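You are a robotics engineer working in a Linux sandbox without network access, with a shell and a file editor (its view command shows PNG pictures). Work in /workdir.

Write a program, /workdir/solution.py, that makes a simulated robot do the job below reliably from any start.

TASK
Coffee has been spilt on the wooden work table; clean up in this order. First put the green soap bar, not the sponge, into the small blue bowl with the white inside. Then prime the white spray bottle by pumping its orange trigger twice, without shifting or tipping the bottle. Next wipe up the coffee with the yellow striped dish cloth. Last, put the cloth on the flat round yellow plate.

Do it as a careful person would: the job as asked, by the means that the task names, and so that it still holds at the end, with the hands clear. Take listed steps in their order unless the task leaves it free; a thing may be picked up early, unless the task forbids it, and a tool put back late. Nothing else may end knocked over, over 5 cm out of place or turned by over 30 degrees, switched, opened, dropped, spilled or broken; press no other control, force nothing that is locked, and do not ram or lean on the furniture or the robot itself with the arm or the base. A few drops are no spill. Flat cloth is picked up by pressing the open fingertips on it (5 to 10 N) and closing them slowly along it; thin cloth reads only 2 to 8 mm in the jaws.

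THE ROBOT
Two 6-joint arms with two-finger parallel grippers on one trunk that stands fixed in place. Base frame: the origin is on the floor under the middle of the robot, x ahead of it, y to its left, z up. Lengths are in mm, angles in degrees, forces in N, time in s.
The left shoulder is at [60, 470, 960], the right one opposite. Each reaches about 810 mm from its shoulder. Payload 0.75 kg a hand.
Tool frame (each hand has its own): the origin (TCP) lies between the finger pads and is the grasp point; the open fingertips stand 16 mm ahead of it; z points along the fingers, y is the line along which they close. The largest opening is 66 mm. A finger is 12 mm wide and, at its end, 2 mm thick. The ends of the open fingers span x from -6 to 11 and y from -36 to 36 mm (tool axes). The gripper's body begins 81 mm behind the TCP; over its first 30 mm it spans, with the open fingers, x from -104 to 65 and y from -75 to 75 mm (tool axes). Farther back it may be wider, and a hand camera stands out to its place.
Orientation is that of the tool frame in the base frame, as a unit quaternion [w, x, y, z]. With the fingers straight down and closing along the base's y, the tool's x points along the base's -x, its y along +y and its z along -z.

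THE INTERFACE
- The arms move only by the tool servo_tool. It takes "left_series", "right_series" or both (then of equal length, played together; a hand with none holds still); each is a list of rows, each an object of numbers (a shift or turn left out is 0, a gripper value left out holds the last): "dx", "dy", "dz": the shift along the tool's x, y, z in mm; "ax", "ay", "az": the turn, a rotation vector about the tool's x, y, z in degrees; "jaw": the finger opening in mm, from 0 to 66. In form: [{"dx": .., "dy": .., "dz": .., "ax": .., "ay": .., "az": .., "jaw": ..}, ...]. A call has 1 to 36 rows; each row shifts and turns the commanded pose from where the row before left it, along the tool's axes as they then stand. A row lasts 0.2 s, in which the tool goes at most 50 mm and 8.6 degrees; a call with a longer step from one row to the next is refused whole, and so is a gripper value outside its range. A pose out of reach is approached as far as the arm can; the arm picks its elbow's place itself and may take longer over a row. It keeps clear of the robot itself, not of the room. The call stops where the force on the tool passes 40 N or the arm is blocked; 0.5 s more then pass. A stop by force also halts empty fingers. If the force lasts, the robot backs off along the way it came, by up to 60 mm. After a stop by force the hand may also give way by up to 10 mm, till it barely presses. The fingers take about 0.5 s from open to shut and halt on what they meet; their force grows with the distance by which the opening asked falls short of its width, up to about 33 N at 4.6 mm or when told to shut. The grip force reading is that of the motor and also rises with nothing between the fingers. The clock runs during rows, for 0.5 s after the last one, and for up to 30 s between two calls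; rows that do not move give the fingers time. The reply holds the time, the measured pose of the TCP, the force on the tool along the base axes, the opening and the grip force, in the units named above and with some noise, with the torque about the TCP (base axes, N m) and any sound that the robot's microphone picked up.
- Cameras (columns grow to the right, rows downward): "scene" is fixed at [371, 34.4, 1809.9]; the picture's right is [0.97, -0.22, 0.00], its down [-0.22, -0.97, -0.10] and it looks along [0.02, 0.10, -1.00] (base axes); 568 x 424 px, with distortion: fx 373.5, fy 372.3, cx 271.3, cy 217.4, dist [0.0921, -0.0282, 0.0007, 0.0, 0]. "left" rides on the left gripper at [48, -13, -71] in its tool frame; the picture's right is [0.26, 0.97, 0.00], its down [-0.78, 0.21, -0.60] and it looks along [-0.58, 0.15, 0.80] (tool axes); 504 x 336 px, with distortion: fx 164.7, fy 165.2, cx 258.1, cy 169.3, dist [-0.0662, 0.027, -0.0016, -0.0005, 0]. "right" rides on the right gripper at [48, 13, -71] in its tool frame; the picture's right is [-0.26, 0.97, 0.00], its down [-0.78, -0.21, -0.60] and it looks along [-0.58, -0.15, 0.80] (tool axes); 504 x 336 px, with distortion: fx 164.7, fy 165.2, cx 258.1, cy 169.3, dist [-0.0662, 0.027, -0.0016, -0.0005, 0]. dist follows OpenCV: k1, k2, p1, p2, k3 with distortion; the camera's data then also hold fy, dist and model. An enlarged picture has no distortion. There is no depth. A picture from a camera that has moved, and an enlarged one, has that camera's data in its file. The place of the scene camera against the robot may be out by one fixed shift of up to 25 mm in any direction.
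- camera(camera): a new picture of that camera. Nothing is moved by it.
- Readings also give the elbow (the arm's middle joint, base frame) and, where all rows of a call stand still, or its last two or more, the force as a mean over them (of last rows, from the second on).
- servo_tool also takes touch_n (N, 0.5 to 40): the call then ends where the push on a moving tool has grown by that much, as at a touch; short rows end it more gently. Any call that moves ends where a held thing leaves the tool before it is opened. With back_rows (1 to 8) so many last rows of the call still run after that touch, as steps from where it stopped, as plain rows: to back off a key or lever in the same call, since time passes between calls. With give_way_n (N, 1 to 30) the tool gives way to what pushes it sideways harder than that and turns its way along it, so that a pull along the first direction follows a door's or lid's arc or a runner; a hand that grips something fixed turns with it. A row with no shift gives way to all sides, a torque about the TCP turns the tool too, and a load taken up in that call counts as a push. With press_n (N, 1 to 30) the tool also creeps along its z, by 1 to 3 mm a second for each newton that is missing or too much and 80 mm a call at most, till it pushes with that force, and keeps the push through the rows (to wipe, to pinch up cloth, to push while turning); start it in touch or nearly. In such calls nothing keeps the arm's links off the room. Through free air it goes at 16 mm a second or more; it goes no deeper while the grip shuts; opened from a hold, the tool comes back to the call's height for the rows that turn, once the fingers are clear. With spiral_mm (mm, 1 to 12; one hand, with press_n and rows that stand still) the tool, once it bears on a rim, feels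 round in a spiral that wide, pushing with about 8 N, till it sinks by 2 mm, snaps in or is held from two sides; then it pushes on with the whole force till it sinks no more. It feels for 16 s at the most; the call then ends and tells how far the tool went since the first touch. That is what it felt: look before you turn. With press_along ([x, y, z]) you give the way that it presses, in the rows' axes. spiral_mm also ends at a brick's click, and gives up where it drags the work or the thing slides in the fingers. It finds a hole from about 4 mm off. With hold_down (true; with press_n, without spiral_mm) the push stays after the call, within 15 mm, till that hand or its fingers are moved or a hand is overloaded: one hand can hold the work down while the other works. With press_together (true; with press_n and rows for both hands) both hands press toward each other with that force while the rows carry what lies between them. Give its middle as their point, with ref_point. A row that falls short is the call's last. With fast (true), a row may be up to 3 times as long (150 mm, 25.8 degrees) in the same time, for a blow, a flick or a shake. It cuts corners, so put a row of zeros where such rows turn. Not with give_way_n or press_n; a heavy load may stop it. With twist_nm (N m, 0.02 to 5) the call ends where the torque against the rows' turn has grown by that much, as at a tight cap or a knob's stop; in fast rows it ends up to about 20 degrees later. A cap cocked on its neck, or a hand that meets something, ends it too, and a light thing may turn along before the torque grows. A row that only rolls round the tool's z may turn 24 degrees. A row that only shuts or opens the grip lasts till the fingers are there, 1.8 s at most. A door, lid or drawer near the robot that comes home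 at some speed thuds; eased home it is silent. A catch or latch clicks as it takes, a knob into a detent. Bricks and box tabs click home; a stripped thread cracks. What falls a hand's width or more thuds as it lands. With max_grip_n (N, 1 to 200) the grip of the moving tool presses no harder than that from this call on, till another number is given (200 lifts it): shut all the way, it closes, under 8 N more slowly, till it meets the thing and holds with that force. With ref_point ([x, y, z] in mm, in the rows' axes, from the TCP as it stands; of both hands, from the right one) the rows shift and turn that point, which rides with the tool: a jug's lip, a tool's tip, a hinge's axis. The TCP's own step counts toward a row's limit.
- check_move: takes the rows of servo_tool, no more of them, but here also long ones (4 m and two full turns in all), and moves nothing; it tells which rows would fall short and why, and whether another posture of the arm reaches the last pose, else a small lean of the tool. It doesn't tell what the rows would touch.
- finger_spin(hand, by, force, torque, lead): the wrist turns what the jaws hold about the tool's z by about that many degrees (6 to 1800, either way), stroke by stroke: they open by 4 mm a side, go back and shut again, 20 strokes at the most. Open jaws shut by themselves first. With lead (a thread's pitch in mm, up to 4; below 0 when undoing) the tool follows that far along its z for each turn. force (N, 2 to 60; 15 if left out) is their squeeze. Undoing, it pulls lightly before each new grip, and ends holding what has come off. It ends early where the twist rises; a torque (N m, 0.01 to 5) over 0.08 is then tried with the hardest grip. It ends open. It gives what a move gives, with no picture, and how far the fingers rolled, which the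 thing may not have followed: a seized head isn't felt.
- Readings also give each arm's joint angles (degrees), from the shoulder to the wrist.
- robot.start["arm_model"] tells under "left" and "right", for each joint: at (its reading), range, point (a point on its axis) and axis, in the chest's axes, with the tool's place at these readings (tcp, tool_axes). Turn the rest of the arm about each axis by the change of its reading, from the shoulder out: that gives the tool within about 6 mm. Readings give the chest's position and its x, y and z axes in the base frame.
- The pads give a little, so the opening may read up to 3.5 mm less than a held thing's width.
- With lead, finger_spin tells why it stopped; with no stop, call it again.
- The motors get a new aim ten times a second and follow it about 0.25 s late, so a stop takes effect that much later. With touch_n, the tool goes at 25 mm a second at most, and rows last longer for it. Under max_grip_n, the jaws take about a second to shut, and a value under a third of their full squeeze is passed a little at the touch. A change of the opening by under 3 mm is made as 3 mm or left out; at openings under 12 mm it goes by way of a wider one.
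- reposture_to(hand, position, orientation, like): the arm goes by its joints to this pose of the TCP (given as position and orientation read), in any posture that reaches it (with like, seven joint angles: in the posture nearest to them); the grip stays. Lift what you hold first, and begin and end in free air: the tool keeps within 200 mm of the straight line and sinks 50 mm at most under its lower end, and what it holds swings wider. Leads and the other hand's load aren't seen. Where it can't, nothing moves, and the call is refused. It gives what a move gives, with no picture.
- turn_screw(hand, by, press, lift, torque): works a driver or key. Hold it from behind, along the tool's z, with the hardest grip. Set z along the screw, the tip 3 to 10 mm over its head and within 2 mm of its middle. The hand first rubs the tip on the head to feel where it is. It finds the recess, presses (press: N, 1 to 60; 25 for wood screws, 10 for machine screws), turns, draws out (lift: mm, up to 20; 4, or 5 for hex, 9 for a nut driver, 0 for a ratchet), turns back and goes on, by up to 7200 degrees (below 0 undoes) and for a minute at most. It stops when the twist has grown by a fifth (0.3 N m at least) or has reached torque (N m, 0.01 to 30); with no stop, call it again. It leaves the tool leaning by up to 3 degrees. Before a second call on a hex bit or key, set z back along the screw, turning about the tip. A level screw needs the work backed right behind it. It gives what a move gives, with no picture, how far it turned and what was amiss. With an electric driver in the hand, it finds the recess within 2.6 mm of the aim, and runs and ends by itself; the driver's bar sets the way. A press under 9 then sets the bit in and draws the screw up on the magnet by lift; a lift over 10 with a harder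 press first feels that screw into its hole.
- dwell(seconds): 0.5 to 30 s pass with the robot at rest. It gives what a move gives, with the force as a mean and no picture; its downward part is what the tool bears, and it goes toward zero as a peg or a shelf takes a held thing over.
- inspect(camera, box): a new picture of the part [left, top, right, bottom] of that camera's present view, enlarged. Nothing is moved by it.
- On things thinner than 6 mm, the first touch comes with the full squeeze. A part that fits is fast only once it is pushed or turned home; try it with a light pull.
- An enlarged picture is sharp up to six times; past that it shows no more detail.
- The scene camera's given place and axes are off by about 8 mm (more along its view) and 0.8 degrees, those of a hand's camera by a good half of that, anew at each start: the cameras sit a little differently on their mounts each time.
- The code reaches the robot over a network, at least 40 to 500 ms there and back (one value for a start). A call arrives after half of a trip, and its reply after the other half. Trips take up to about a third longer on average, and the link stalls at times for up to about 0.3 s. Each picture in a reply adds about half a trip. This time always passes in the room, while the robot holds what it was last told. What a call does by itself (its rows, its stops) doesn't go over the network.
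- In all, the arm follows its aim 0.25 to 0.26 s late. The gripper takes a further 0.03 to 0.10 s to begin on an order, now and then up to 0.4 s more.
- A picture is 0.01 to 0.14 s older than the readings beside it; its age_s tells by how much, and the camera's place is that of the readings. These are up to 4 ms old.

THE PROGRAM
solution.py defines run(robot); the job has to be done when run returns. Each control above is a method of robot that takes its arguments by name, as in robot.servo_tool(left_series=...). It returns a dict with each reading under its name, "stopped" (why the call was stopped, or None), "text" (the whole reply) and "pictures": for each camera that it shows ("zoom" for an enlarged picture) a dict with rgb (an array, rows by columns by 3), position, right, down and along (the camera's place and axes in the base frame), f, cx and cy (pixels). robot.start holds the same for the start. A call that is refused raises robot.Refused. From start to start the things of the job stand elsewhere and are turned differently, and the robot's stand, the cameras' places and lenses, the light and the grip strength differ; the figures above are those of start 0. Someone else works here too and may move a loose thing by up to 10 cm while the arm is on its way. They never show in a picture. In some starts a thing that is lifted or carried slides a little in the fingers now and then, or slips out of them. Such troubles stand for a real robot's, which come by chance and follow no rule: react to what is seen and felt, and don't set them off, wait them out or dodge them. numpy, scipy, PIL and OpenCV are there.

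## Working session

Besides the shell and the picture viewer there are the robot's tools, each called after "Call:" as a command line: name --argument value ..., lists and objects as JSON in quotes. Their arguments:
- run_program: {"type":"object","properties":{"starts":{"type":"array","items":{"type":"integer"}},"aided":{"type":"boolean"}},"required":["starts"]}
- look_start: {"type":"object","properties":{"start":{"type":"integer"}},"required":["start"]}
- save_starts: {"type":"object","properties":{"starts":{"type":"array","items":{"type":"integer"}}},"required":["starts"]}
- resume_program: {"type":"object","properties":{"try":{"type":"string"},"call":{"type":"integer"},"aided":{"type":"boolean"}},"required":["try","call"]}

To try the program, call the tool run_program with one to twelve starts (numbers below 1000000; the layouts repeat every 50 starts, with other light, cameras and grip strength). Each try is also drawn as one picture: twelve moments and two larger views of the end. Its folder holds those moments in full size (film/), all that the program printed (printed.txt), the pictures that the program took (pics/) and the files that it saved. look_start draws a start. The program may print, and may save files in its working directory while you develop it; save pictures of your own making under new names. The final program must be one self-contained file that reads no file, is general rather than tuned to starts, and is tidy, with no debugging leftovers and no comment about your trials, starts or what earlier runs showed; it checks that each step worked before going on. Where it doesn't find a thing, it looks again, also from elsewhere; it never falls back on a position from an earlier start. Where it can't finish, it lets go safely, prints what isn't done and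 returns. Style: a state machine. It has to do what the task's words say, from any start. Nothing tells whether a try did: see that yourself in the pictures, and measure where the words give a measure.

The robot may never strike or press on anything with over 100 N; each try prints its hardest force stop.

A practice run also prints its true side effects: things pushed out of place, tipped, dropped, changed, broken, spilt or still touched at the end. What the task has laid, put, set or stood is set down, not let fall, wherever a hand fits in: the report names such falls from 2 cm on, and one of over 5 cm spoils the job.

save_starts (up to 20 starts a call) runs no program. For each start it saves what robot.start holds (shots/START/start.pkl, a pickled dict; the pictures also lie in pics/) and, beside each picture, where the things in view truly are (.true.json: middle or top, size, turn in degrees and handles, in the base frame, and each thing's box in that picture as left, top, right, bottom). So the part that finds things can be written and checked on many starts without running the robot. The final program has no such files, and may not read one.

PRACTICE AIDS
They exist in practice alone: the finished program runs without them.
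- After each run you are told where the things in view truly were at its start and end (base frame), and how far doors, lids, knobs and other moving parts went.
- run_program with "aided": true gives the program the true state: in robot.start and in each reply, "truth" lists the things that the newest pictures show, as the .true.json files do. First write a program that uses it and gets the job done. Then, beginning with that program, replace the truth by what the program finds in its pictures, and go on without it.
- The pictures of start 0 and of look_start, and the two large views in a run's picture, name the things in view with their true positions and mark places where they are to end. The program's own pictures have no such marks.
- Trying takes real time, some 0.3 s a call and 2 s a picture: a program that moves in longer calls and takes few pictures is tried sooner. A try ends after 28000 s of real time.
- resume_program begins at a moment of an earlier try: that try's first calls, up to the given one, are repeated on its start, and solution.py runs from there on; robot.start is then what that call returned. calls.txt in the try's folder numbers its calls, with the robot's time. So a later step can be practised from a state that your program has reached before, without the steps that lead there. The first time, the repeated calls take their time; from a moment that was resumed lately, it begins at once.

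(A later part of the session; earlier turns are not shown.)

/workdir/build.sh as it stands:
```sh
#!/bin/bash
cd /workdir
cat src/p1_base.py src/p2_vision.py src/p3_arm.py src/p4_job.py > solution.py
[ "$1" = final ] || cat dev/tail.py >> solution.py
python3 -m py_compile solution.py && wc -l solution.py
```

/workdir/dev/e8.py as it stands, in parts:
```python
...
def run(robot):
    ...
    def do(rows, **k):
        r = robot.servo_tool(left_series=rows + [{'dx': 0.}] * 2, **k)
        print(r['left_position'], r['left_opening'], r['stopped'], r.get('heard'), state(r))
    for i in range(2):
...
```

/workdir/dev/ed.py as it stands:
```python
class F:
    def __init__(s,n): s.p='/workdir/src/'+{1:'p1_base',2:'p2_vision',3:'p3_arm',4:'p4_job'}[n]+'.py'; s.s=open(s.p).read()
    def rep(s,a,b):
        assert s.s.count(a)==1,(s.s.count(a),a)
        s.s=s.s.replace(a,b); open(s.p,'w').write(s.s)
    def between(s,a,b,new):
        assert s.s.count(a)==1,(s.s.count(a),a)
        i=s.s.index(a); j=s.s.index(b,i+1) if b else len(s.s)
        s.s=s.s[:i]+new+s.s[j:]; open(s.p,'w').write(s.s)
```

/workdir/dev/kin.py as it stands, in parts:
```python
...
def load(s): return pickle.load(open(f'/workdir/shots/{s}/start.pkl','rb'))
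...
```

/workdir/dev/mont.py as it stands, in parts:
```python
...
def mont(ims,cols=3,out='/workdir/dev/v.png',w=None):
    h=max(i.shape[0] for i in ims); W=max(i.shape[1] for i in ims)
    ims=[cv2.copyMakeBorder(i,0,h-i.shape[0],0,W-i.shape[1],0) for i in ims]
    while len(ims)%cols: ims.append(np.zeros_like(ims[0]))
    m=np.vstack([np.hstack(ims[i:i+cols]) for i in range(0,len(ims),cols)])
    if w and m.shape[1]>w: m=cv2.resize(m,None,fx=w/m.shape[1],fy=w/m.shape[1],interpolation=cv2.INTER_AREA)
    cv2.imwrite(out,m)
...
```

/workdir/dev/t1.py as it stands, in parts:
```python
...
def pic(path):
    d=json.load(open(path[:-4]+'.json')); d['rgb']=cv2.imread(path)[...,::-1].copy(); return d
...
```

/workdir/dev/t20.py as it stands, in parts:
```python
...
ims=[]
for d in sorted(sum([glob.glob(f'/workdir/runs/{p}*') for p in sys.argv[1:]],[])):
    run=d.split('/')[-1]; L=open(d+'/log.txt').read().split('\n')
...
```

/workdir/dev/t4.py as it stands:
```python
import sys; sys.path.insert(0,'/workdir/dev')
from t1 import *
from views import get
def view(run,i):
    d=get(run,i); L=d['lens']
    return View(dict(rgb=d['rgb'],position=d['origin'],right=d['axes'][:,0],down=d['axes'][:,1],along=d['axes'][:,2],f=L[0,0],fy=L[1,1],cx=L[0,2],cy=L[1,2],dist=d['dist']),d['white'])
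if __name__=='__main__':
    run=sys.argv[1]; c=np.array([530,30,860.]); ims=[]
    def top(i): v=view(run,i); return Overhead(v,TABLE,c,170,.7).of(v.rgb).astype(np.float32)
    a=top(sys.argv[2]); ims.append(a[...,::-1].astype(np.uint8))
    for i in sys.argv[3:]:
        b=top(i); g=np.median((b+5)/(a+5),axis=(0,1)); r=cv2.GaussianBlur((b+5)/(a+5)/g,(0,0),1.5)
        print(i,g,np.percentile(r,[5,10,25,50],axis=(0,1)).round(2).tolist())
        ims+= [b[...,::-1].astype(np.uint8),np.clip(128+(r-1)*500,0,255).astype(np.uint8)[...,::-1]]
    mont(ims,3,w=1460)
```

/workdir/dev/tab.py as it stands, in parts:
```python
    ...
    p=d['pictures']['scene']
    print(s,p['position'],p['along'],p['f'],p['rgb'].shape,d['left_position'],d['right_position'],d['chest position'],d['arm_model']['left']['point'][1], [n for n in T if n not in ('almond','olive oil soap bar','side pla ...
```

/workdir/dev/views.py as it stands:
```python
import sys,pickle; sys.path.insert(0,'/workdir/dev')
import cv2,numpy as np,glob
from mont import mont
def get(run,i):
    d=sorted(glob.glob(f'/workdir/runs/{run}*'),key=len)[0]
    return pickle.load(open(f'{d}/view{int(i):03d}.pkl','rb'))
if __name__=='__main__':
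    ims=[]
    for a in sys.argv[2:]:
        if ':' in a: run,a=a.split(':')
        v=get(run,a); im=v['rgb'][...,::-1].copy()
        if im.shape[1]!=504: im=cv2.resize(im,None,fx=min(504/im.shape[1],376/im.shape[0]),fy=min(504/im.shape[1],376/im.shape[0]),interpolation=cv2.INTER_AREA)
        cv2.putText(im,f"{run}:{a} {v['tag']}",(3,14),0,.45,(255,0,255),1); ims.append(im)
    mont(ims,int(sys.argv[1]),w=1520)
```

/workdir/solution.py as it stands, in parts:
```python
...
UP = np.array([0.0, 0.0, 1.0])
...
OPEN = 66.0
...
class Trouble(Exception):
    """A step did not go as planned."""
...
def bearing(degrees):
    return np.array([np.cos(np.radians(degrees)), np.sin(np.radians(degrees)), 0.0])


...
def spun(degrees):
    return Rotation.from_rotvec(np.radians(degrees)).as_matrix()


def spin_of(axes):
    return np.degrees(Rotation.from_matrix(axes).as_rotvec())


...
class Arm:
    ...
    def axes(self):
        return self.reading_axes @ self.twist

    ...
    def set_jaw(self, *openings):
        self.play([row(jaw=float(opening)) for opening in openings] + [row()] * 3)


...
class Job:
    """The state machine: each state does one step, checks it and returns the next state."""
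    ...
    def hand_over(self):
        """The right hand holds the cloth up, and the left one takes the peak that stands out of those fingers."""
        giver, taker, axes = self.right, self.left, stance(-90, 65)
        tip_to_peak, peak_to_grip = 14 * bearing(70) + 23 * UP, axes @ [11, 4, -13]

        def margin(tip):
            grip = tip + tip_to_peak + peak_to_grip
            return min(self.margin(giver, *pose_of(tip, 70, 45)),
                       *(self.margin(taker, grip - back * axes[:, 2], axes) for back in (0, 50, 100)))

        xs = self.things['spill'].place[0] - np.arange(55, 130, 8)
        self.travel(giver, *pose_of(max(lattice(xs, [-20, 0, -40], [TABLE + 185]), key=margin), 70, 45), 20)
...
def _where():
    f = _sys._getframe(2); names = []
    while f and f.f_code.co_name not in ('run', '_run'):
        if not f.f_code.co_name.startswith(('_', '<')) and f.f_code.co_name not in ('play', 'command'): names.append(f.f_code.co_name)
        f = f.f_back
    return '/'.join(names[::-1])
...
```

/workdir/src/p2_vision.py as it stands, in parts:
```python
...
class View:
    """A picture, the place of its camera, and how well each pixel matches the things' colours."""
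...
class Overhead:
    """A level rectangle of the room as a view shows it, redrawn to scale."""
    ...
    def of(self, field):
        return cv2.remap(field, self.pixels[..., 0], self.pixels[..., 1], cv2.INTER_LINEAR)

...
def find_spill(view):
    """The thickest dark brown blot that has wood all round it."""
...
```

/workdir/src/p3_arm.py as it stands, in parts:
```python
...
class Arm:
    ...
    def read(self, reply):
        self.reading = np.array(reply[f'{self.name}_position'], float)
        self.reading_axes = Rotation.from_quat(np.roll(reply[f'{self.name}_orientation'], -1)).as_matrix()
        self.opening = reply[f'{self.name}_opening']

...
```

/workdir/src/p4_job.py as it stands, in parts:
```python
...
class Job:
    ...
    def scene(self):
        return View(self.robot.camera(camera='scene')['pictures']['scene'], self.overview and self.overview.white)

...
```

```bash
cd /workdir && cat dev/pumps.py | head -30; python3 dev/pumps.py 028 | cut -c1-220; for d in runs/028*; do echo -n "$(basename $d) clicks=$(grep 'prime/pump' $d/log.txt | grep -c click) "; grep 'prime/pump' $d/log.txt | sed 's/.*j=\([0-9.]*\).*/\1/' | tr '\n' ' '; echo -n " | "; grep " l hand_over/set_jaw" $d/log.txt | sed 's/.*j=//' | tr '\n' ' '; grep find_remains $d/log.txt | awk '{printf " rem=%s",$3}'; grep -o "heard=.*" $d/log.txt | sort | uniq -c | tr '\n' ' ' | cut -c1-150; echo; done
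cat > dev/t23.py <<'E'
import sys,re,glob; sys.path.insert(0,'/workdir/dev')
from t4 import *
ims=[]
for d in sorted(sum([glob.glob(f'/workdir/runs/{p}*') for p in sys.argv[1:]],[])):
    run=d.split('/')[-1]; P=sorted(glob.glob(d+'/pics/*scene.png'))
    a,b=View(pic(P[1])),View(pic(P[-1])); s=find_spill(a)
    for v in (a,b):
        im=Overhead(v,860,s.place,100,1.).of(v.rgb)[...,::-1].copy(); cv2.putText(im,run,(3,14),0,.45,(255,0,255),1); ims.append(im)
mont(ims,8,w=1600)
E
python3 dev/t23.py 028
```

```text
import sys,re,glob,numpy as np
np.set_printoptions(precision=1, suppress=True, linewidth=200)
for d in sorted(glob.glob('/workdir/runs/'+sys.argv[1]+'*')):
    L=open(d+'/log.txt').read().split('\n'); rows=[]
    for a,b in zip(L,L[1:]):
        if ' l prime/' in b and 'bottle' in a:
            vs=[np.array(eval(x)) for x in re.findall(r'\[[^\]]*\]',a)]
            P=np.array(re.search(r'P=\[([^\]]*)\]',b)[1].split(),float); m=re.search(r'\]/([-\d.]+)/(\d+)',a)
            rows.append((re.search(r'prime/(\S+)',b)[1],P,vs,re.search(r'j=(\S+)',b)[1],m and (m[1],m[2]),re.search(r'q=\[([^\]]*)\]',b)[1].split()))
    k=[i for i,r in enumerate(rows) if r[0]=='pump']
    if not k: continue
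    r0=rows[k[0]-1]; f=rows[0]
    print(d[-11:],'q',' '.join(r0[5]),'pre',r0[2][0]-f[2][0],*[f"| {r[1][1]-r0[1][1]:.1f} j{r[3]} T{(r[2][0]-f[2][0])[:2]}{(r[2][1]-f[2][1])[:2] if len(r[2])>1 else ''}{r[4][1] if r[4] else ''}" for r in rows[k[0]:k[-1]+1]],'end',rows[-1][2][0]-f[2][0],rows[-1][4])
028_start13 q 51 25 83 -81 52 -78 pre [0. 0. 0.] | 6.1 j46.2 T[-1.  5.][ 0. -3.]1 | -1.1 j65.5 T[-2. -1.][0. 0.]0 | 6.6 j44.5 T[-2.  6.][ 0. -3.]1 | -1.0 j66.0 T[-2. -3.][ 0. -2.]0 end [-2. -3.  0.] ('87.0', '0')
028_start16 q 50 22 87 -84 46 -75 pre [0. 0. 0.] | 6.6 j46.4 T[1. 6.][ 0. -2.]1 | -1.4 j65.6 T[0. 0.][0. 1.]0 | 5.4 j45.6 T[0. 5.][ 0. -3.]0 | -1.0 j65.9 T[0. 2.][0. 3.]0 end [0. 2. 0.] ('91.0', '0')
/028_start2 q 47 30 74 -80 46 -85 pre [0. 0. 0.] | 6.0 j46.2 T[-1.  4.][ 0. -3.]0 | -0.1 j66.0 T[-1. -1.][ 0. -1.]0 | 6.2 j44.2 T[-3.  4.][-1. -4.]0 | -0.8 j66.0 T[-2. -1.][ 0. -1.]0 end [-2. -1.  0.] ('87.0', '0')
028_start20 q 45 30 74 -77 45 -87 pre [0. 0. 0.] | 4.9 j46.9 T[0. 5.][-1. -3.]0 | 0.1 j66.0 T[-2.  2.][-1.  3.]0 | 6.6 j45.5 T[-3.  6.][-2. -2.]0 | 0.4 j65.7 T[-2.  1.][-1.  1.]0 end [-3.  1.  0.] ('88.0', '0')
028_start72 q 50 18 94 -92 49 -71 pre [0. 0. 0.] | 6.1 j46.5 T[1. 6.][ 1. -2.]1 | -0.2 j65.8 T[2. 1.][1. 2.]0 | 6.0 j45.5 T[0. 5.][ 0. -3.]1 | 0.2 j66.1 T[-1.  2.][0. 3.]0 end [-1.  2.  0.] ('89.0', '0')
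028_start73 q 50 23 86 -82 48 -73 pre [0. 0. 0.] | 7.5 j45.0 T[0. 7.][ 0. -1.]1 | -0.1 j66.0 T[ 1. -2.][ 0. -1.]0 | 6.0 j44.2 T[2. 6.][ 0. -2.]0 | -0.7 j66.0 T[ 2. -5.][ 1. -4.]0 end [-3. -5.  0.] ('88.0', '0')
028_start74 q 49 32 71 -84 49 -83 pre [0. 0. 0.] | 5.9 j46.2 T[-2.  5.][ 0. -3.]0 | -0.2 j65.9 T[-1.  1.][0. 2.]0 | 5.5 j45.1 T[-2.  4.][-1. -3.]0 | -0.8 j65.9 T[-1.  1.][0. 2.]0 end [-2.  1.  0.] ('88.0', '0')
028_start76 q 53 25 83 -88 50 -77 pre [0. 0. 0.] | 6.4 j46.0 T[1. 7.][ 0. -2.]1 | -0.9 j65.9 T[ 1. -1.][0. 0.]0 | 5.0 j45.2 T[2. 5.][ 0. -3.]0 | -2.5 j65.9 T[2. 0.][0. 0.]0 end [2. 0. 0.] ('93.0', '0')
028_start77 q 49 35 65 -78 57 -86 pre [0. 0. 0.] | 6.0 j47.2 T[-1.  5.][ 1. -3.]0 | -0.1 j65.6 T[-1. -1.][1. 0.]0 | 6.3 j46.4 T[-2.  5.][ 1. -4.]1 | -1.1 j66.0 T[-1. -3.][ 2. -3.]0 end [-1. -3.  0.] ('84.0', '0')
028_start79 q 52 25 83 -84 52 -77 pre [0. 0. 0.] | 5.6 j46.1 T[0. 6.][ 1. -2.]1 | -1.0 j65.9 T[1. 0.][1. 0.]0 | 4.7 j45.0 T[0. 4.][ 1. -4.]1 | -1.7 j65.9 T[-1. -2.][ 1. -2.]0 end [-1. -2.  0.] ('88.0', '0')
028_start80 q 48 32 71 -82 49 -82 pre [0. 0. 0.] | 7.3 j46.1 T[-1.  6.][ 0. -2.]1 | -0.1 j65.7 T[-1. -2.][ 0. -1.]0 | 6.5 j45.2 T[-2.  5.][-1. -3.]1 | 0.0 j65.5 T[-1.  0.][0. 0.]0 end [-1.  0.  0.] ('88.0', '0')
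028_start81 q 48 32 72 -84 47 -85 pre [0. 0. 0.] | 6.6 j45.9 T[-1.  6.][ 0. -2.]0 | -0.5 j65.5 T[ 0. -1.][0. 0.]0 | 5.5 j45.6 T[-2.  4.][-1. -4.]0 | -0.9 j65.8 T[-1. -1.][0. 0.]0 end [-1. -1.  0.] ('88.0', '0')
028_start13 clicks=2 46.2 65.5 44.5 66.0  | 4.8   rem=0      2 heard=click 

028_start16 clicks=2 46.4 65.6 45.6 65.9  | 12.7  65.9  4.6   rem=0      2 heard=click 

028_start2 clicks=2 46.2 66.0 44.2 66.0  | 2.8   rem=0      2 heard=click 

028_start20 clicks=2 46.9 66.0 45.5 65.7  | 4.0   rem=0      2 heard=click 

028_start72 clicks=2 46.5 65.8 45.5 66.1  | 4.5   rem=0      2 heard=click 

028_start73 clicks=2 45.0 66.0 44.2 66.0  | 8.3  66.0  7.5  66.0  4.2   rem=0      2 heard=click 

028_start74 clicks=2 46.2 65.9 45.1 65.9  | 5.2   rem=0      2 heard=click 

028_start76 clicks=2 46.0 65.9 45.2 65.9  | 6.2   rem=0      2 heard=click 

028_start77 clicks=2 47.2 65.6 46.4 66.0  | 6.0   rem=0      2 heard=click 

028_start79 clicks=2 46.1 65.9 45.0 65.9  | 4.0   rem=0      2 heard=click 

028_start80 clicks=2 46.1 65.7 45.2 65.5  | 3.6   rem=0      2 heard=click 

028_start81 clicks=2 45.9 65.5 45.6 65.8  | 3.1   rem=0      2 heard=click 
```

View /workdir/dev/v.png

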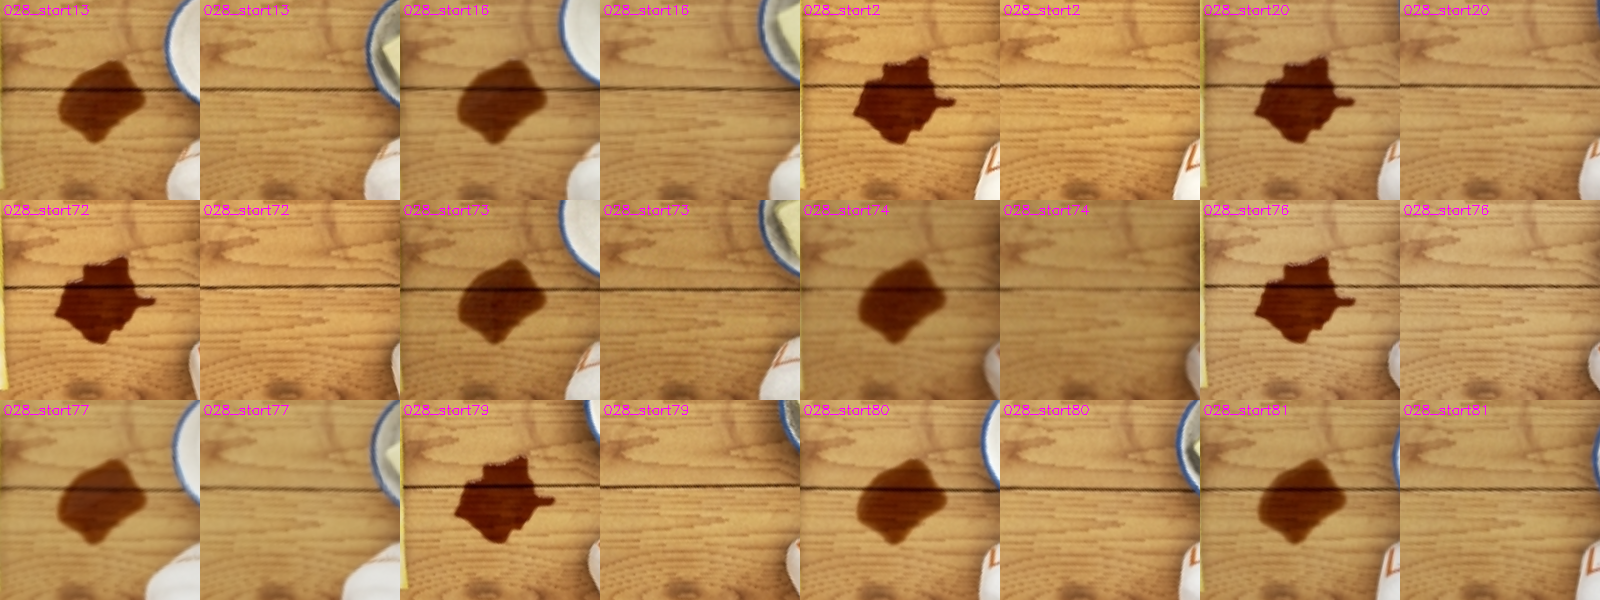

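```bash
cd /workdir && cat > dev/t24.py <<'E'
import sys,re,glob,numpy as np
for d in sorted(glob.glob('/workdir/runs/0[2-9]*')):
    try: L=open(d+'/log.txt').read().split('\n')
    except: continue
    first={}; touched=set(); out={}
    for l in L:
        if 'take_soap/set_jaw' in l: touched|={'l soap bar'}
        if 'take_cloth/touch_down' in l: touched|={'dish cloth'}
        if 'truth' in l:
            for n,v in re.findall(r'(l soap bar|dish cloth|side plate|blue bowl|ray bottle)=(\[[^\]]*\])',l):
                v=np.array(eval(v)); first.setdefault(n,v)
                if n not in touched and np.linalg.norm(v-first[n])>9: out[n]=(v-first[n]).tolist()
    if out: print(d[-12:],out)
E
python3 dev/t24.py; grep -n "" runs/028_start13/log.txt | sed -n '/take_soap\/set_jaw/,+14p' | head -16 | cut -c1-200; grep -v "truth\|bottle \[" runs/028_start73/log.txt | sed -n '/carry_cloth/,$p' | head -36 | cut -c1-150
```

```text
/020_start15 {'ray bottle': [-17.0, -5.0, 0.0]}
/020_start32 {'blue bowl': [0.0, -13.0, 0.0]}
35:  28.5 #18 l take_soap/set_jaw P=[474.4 316.6 893.9] e=[1.1 0.1 2.4] F=[-4.  2.  5.] q=[ 13  19  98  20  61 -83] j=54.2 
36:  30.9 #19 l take_soap/move_by P=[472.2 314.9 933.6] e=[0. 0. 0.] F=[ 8. -1.  4.] q=[ 13  17  93  18  69 -80] j=0.0 STOP stopped in row 5 (left hand): the held thing left the tool; the commanded po
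37:  32.8 #20 l recover/set_jaw P=[471.8 314.4 933.4] e=[-0.4 -0.5 -0.2] F=[-4.  0. -2.] q=[ 13  17  93  19  69 -80] j=65.6 
38:  34.3 #21 l recover/park/move_by P=[472.  321.6 988. ] e=[ -1.6  -1.6 -12.2] F=[-1. -1. -8.] q=[ 12  15  85  18  80 -78] j=65.6 
39:  37.5 #22 l recover/park/travel/move P=[ 170.3  232.1 1015.8] e=[ 0.3 -2.9 -4.2] F=[ 5. -9.  0.] q=[ 67 -20 118  -1  79   6] j=65.6 
40:  39.0 #23 r recover/set_jaw P=[ 168.9 -234.5 1019.5] e=[-1.1  0.5 -0.5] F=[-0. -0. -1.] q=[ 65 -18 117   0  82   0] j=66.0 
41:  39.0       truth l soap bar=[464.0, 320.0, 884.0]/-90.0/0 dish cloth=[460.0, -167.0, 862.0]// side plate=[470.0, 320.0, 869.0]/-90.0/0  blue bowl=[416.0, 121.0, 891.0]/94.0/0 ray bottle=[540.0, 1
42:  39.0    scene v6
43:  39.0    find_plate [475. 323. 879.] yaw 0 [0.81]
44:  39.0    find_bowl [421. 125. 921.] yaw 0 [0.89]
45:  39.0    find_bottle [541. 124. 860.] yaw 271 [0.83, 0.57]
46:  39.0    find_cloth [ 461.3 -160.8  868. ] n=5663 depth=52 []
47:  39.0    find_soap None [0.0]
48:  39.0    find_soap [469.5 322.5 900. ] yaw 90 [0.42]
49:  43.6 #25 l take_soap/travel/move P=[ 467.9  345.7 1009. ] e=[-1.6 -0.8  2.1] F=[-15.   1.  -5.] q=[  9  10  88  18  78 -80] j=65.6 
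68:  57.9 #36 l take_soap/set_jaw P=[469.  317.7 895.7] e=[1.4 0.5 5.7] F=[-4.  2.  5.] q=[ 13  18  99  20  60 -84] j=54.2 
 152.6 #95 r carry_cloth/move_by P=[ 450.  -169.2 1006.2] e=[  0.9   0.4 -16.7] F=[  1.  -1. -10.] q=[ 49  11  91 -28  60  58] j=4.2 
 155.6 #96 r hand_over/travel/move P=[ 414.7  -31.7 1057.8] e=[-3.6 -0.8  1.2] F=[-14. -13.  -6.] q=[ 47  12  87  27  39 -39] j=4.2 
 158.6 #97 l hand_over/travel/move P=[ 427.3  107.  1108.6] e=[-0.1  3.  -0.5] F=[-15.   7.  -6.] q=[ 30  10  83  46  66 -63] j=66.0 
 158.6    look v18  shift=[11.6  5.7 -9.4] twist=[0.5 4.6 7.5] P=[ 425.   119.3 1086.1] level=-2.0 mount=[ 56.9 -15.  -77.7] 0.96 white=[201. 195. 184
 161.3 #99 l hand_over/move P=[ 429.    80.8 1102.7] e=[1.6 4.  6.3] F=[3. 0. 6.] q=[ 30  11  91  74  56 -85] j=66.0 
 161.3    view v19
 161.3    find_peak [ 441.5   -5.1 1072.2] off [18.1  2.5  3. ] []
 162.6 #101 l hand_over/trim P=[ 443.7   51.7 1081.6] e=[-0.1  3.5  1.2] F=[-14.  10.  -3.] q=[ 33  18  85  74  55 -84] j=66.0 
 162.6    view v20
 162.6    find_peak [ 443.7   -5.3 1073.4] off [20.3  2.3  4.3] []
 163.9 #103 l hand_over/trim P=[ 447.7   30.3 1077.8] e=[-0.1  2.8  0.8] F=[-15.  11.  -4.] q=[ 35  20  82  73  52 -83] j=66.0 
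 163.9    view v21
 163.9    find_peak [ 444.1   -5.1 1074.5] off [20.7  2.5  5.3] []
 165.1 #105 l hand_over/trim P=[ 447.9   20.1 1073.5] e=[-0.2  3.5  0.5] F=[-14.  12.  -1.] q=[ 36  22  81  74  51 -83] j=66.0 
 166.2 #106 l hand_over/trim P=[ 447.5   11.5 1070.3] e=[-0.8  3.7  0.8] F=[-14.  11.  -3.] q=[ 37  23  79  74  51 -82] j=66.0 
 168.1 #107 l hand_over/set_jaw P=[ 441.5    6.6 1070.3] e=[-6.8 -1.2  0.8] F=[-5.  5.  2.] q=[ 37  23  79  74  51 -82] j=8.3 
 169.9 #108 l hand_over/set_jaw P=[ 447.     9.3 1070.7] e=[-1.3  1.5  1.2] F=[-8.  6. -0.] q=[ 37  23  79  74  51 -82] j=66.0 
 170.9 #109 l hand_over/trim P=[ 451.1   15.4 1069.9] e=[ 1.8 -1.7 -2.2] F=[ 6. -7.  3.] q=[ 36  23  79  74  52 -82] j=66.0 
 173.1 #110 l hand_over/set_jaw P=[ 443.2   11.6 1068.5] e=[-6.1 -5.5 -3.6] F=[ 7. -7.  4.] q=[ 37  23  79  73  52 -82] j=7.5 
 175.1 #111 l hand_over/set_jaw P=[ 449.5   16.6 1068. ] e=[ 0.2 -0.5 -4.1] F=[-4.  3. -2.] q=[ 36  23  79  73  52 -82] j=66.0 
 176.1 #112 l hand_over/trim P=[ 451.1   23.1 1064. ] e=[  3.2  -3.2 -16.9] F=[ 17. -13.   1.] q=[ 35  22  81  73  52 -82] j=66.0 
 177.9 #113 l hand_over/set_jaw P=[ 447.6   22.5 1067.5] e=[ -0.3  -3.8 -13.4] F=[ 7. -6. -0.] q=[ 35  22  81  73  52 -82] j=4.2 
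 180.2 #114 r hand_over/set_jaw P=[ 423.4  -36.6 1058.1] e=[ 5.1 -5.7  1.5] F=[1. 0. 1.] q=[ 46  12  87  27  39 -39] j=66.0 
 181.8 #115 l hand_over/move_by P=[ 452.3   78.4 1091.7] e=[  4.4  -2.3 -14.5] F=[ 16. -11.   0.] q=[ 29  16  86  73  58 -83] j=3.4 
 185.0 #116 r hand_over/park/travel/move P=[ 171.  -232.9 1018.6] e=[ 1.   2.1 -1.4] F=[ 6. 13.  2.] q=[ 69 -20 119   0  79   3] j=66.0 
 187.2 #117 l put_cloth/travel/move P=[ 435.1  206.3 1075. ] e=[ 5.   0.2 -8.3] F=[15. -7.  1.] q=[ 20  -1 100  47  59 -62] j=3.4 
 189.5 #118 l put_cloth/travel/move P=[ 485.1  334.5 1074.3] e=[-2.9  0.8 -0.7] F=[-15.   2.  -8.] q=[  9   1  90  24  70 -46] j=3.4 
 189.5    look v22  shift=[15.7  8.4 -3.9] twist=[-1.3  4.4  7.6] P=[ 489.2  337.2 1079.8] level=1.5 mount=[ 56.9 -15.  -77.7] 0.96 white=[221. 218. 2
 189.5    scene v23
 189.5    find_plate [485. 329. 879.] yaw 0 [0.6]
 194.7 #121 l put_cloth/move P=[488.6 333.8 951.3] e=[0.6 0.1 3.5] F=[ 1. -0.  7.] q=[  9   7 108  31  50 -59] j=3.4 
 195.7 #122 l put_cloth/lay_down/trim P=[489.1 332.9 934.6] e=[ 1.7 -0.7  5.3] F=[1. 0. 6.] q=[  9   8 109  31  48 -60] j=3.4 
 196.7 #123 l put_cloth/lay_down/trim P=[488.1 333.3 921.4] e=[ 1.9 -1.1  5.8] F=[ 2. -1.  8.] q=[  9   9 110  32  46 -62] j=3.4 
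 197.7 #124 l put_cloth/lay_down/trim P=[487.7 332.5 911.1] e=[ 1.6 -2.3  6.1] F=[ 2. -0.  8.] q=[  9  10 111  33  44 -63] j=3.4 
 198.7 #125 l put_cloth/lay_down/touch_down/move_by P=[488.3 332.3 908.8] e=[ 2.2 -2.5  6.8] F=[ 4. -1.  8.] q=[  9  11 111  34  44 -63] j=3.4 
 199.7 #126 l put_cloth/lay_down/touch_down/move_by P=[488.9 332.2 906.5] e=[ 2.8 -2.6  7.5] F=[ 3. -0.  9.] q=[  9  11 111  34  43 -64] j=3.4 
```

View /workdir/runs/028_start73/film.png

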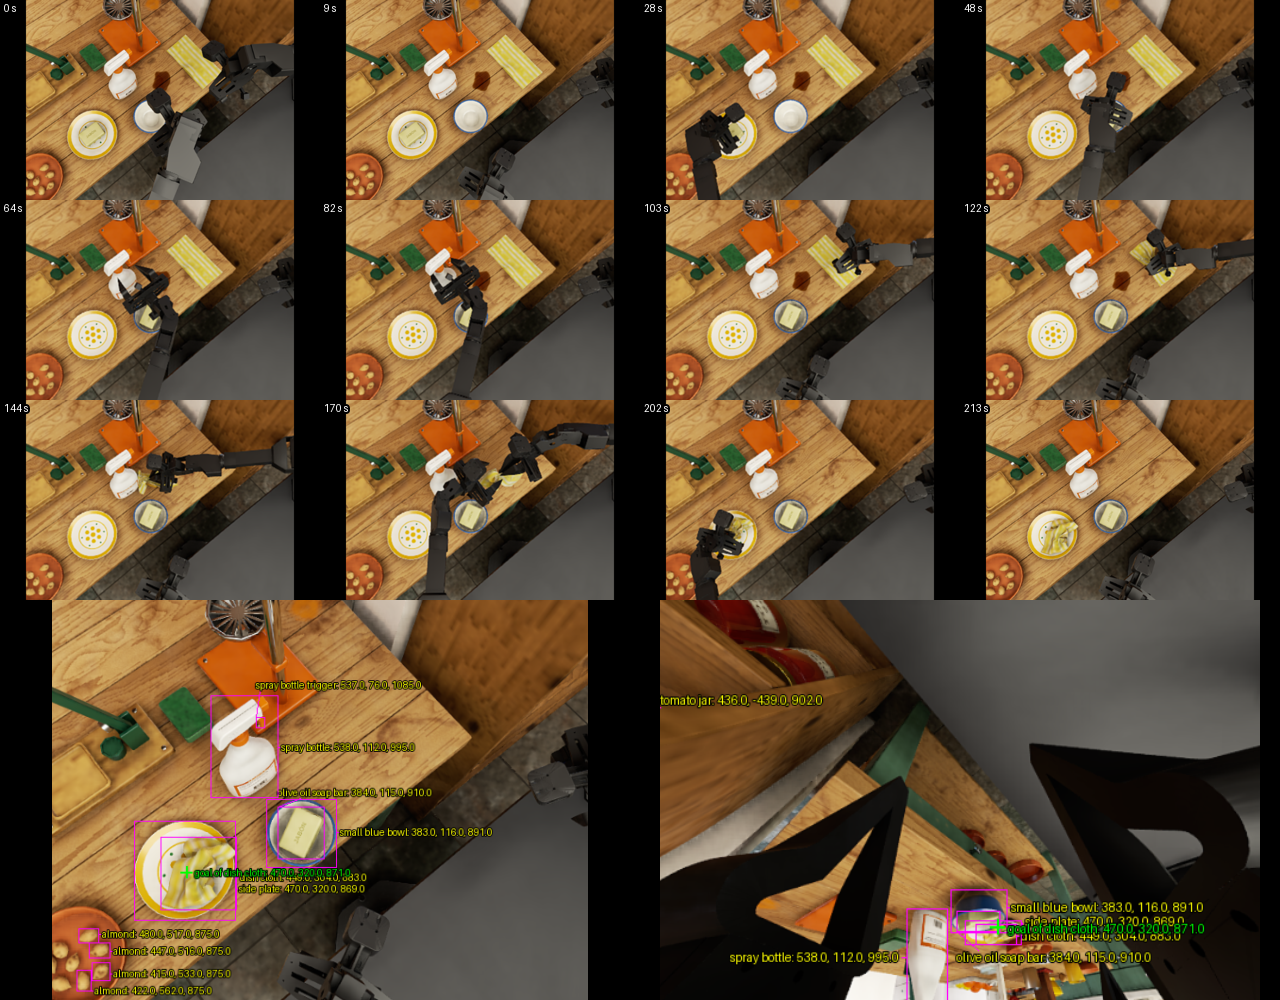

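```bash
cd /workdir && python3 - <<'E'
import sys,pickle; sys.path.insert(0,'dev')
from ed import F
from kin import load
f=F(4); f.rep("14 * bearing(70) + 23 * UP","18 * bearing(70) + 23 * UP")
tests={34:'soap',35:'bowl',36:'bottle',37:'plate',38:'cloth',39:'dropcloth',22:'dropsoap',24:'dropright',26:'bottle2',27:'bowl2'}
key={s:(list(load(s)['left_position'])+list(load(s)['right_position'])) for s in tests}
open('dev/tests.py','w').write('''
# ======== development fault injection
_TESTS = %r
def _inject(robot):
    here = np.r_[robot.start['left_position'], robot.start['right_position']]
    test = min(_TESTS, key=lambda t: np.linalg.norm(here - t[1]))[0]; print('TEST', test); fired = []
    def before(state, action):
        old = getattr(Job, state)
        def new(s):
            if not fired: fired.append(1); action(s)
            return old(s)
        new.__name__ = state; setattr(Job, state, new)
    def shift(name, d):
        def go(s):
            t = s.things[name]; d3 = np.r_[d, 0]
            s.things[name] = t._replace(place=t.place + d3, **({'points': t.points + d3} if name == 'cloth' else {}))
        return go
    def drop(state, share):
        old = Job.travel
        def new(s, arm, place, axes, step=30):
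            if not fired and state in _where() and arm.opening < 60:
                fired.append(1)
                old(s, arm, arm.place + share * (place - arm.place), arm.axes @ spun(share * spin_of(arm.axes.T @ axes)), step)
                arm.set_jaw(OPEN); arm.set_jaw(0)
                raise Trouble('forced drop')
            return old(s, arm, place, axes, step)
        Job.travel = new
    if test == 'soap': before('take_soap', shift('soap', [-55, 75]))
    if test == 'bowl': before('put_soap', shift('bowl', [20, 90]))
    if test == 'bowl2': before('put_soap', shift('bowl', [10, -80]))
    if test == 'bottle': before('prime', shift('bottle', [30, -70]))
    if test == 'bottle2': before('prime', shift('bottle', [60, 10]))
    if test == 'plate': before('put_cloth', shift('plate', [50, 70]))
    if test == 'cloth': before('take_cloth', shift('cloth', [-30, 70]))
    if test == 'dropcloth': drop('put_cloth', 0.45)
    if test == 'dropright': drop('hand_over', 1.0)
    if test == 'dropsoap': drop('put_soap', 0.5)
_run2 = run
def run(robot):
    _inject(robot); _run2(robot)
''' % [(tests[s],key[s]) for s in tests])
E
./build.sh && cat dev/tests.py >> solution.py && python3 -m py_compile solution.py
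```

```text
1089 solution.py
```

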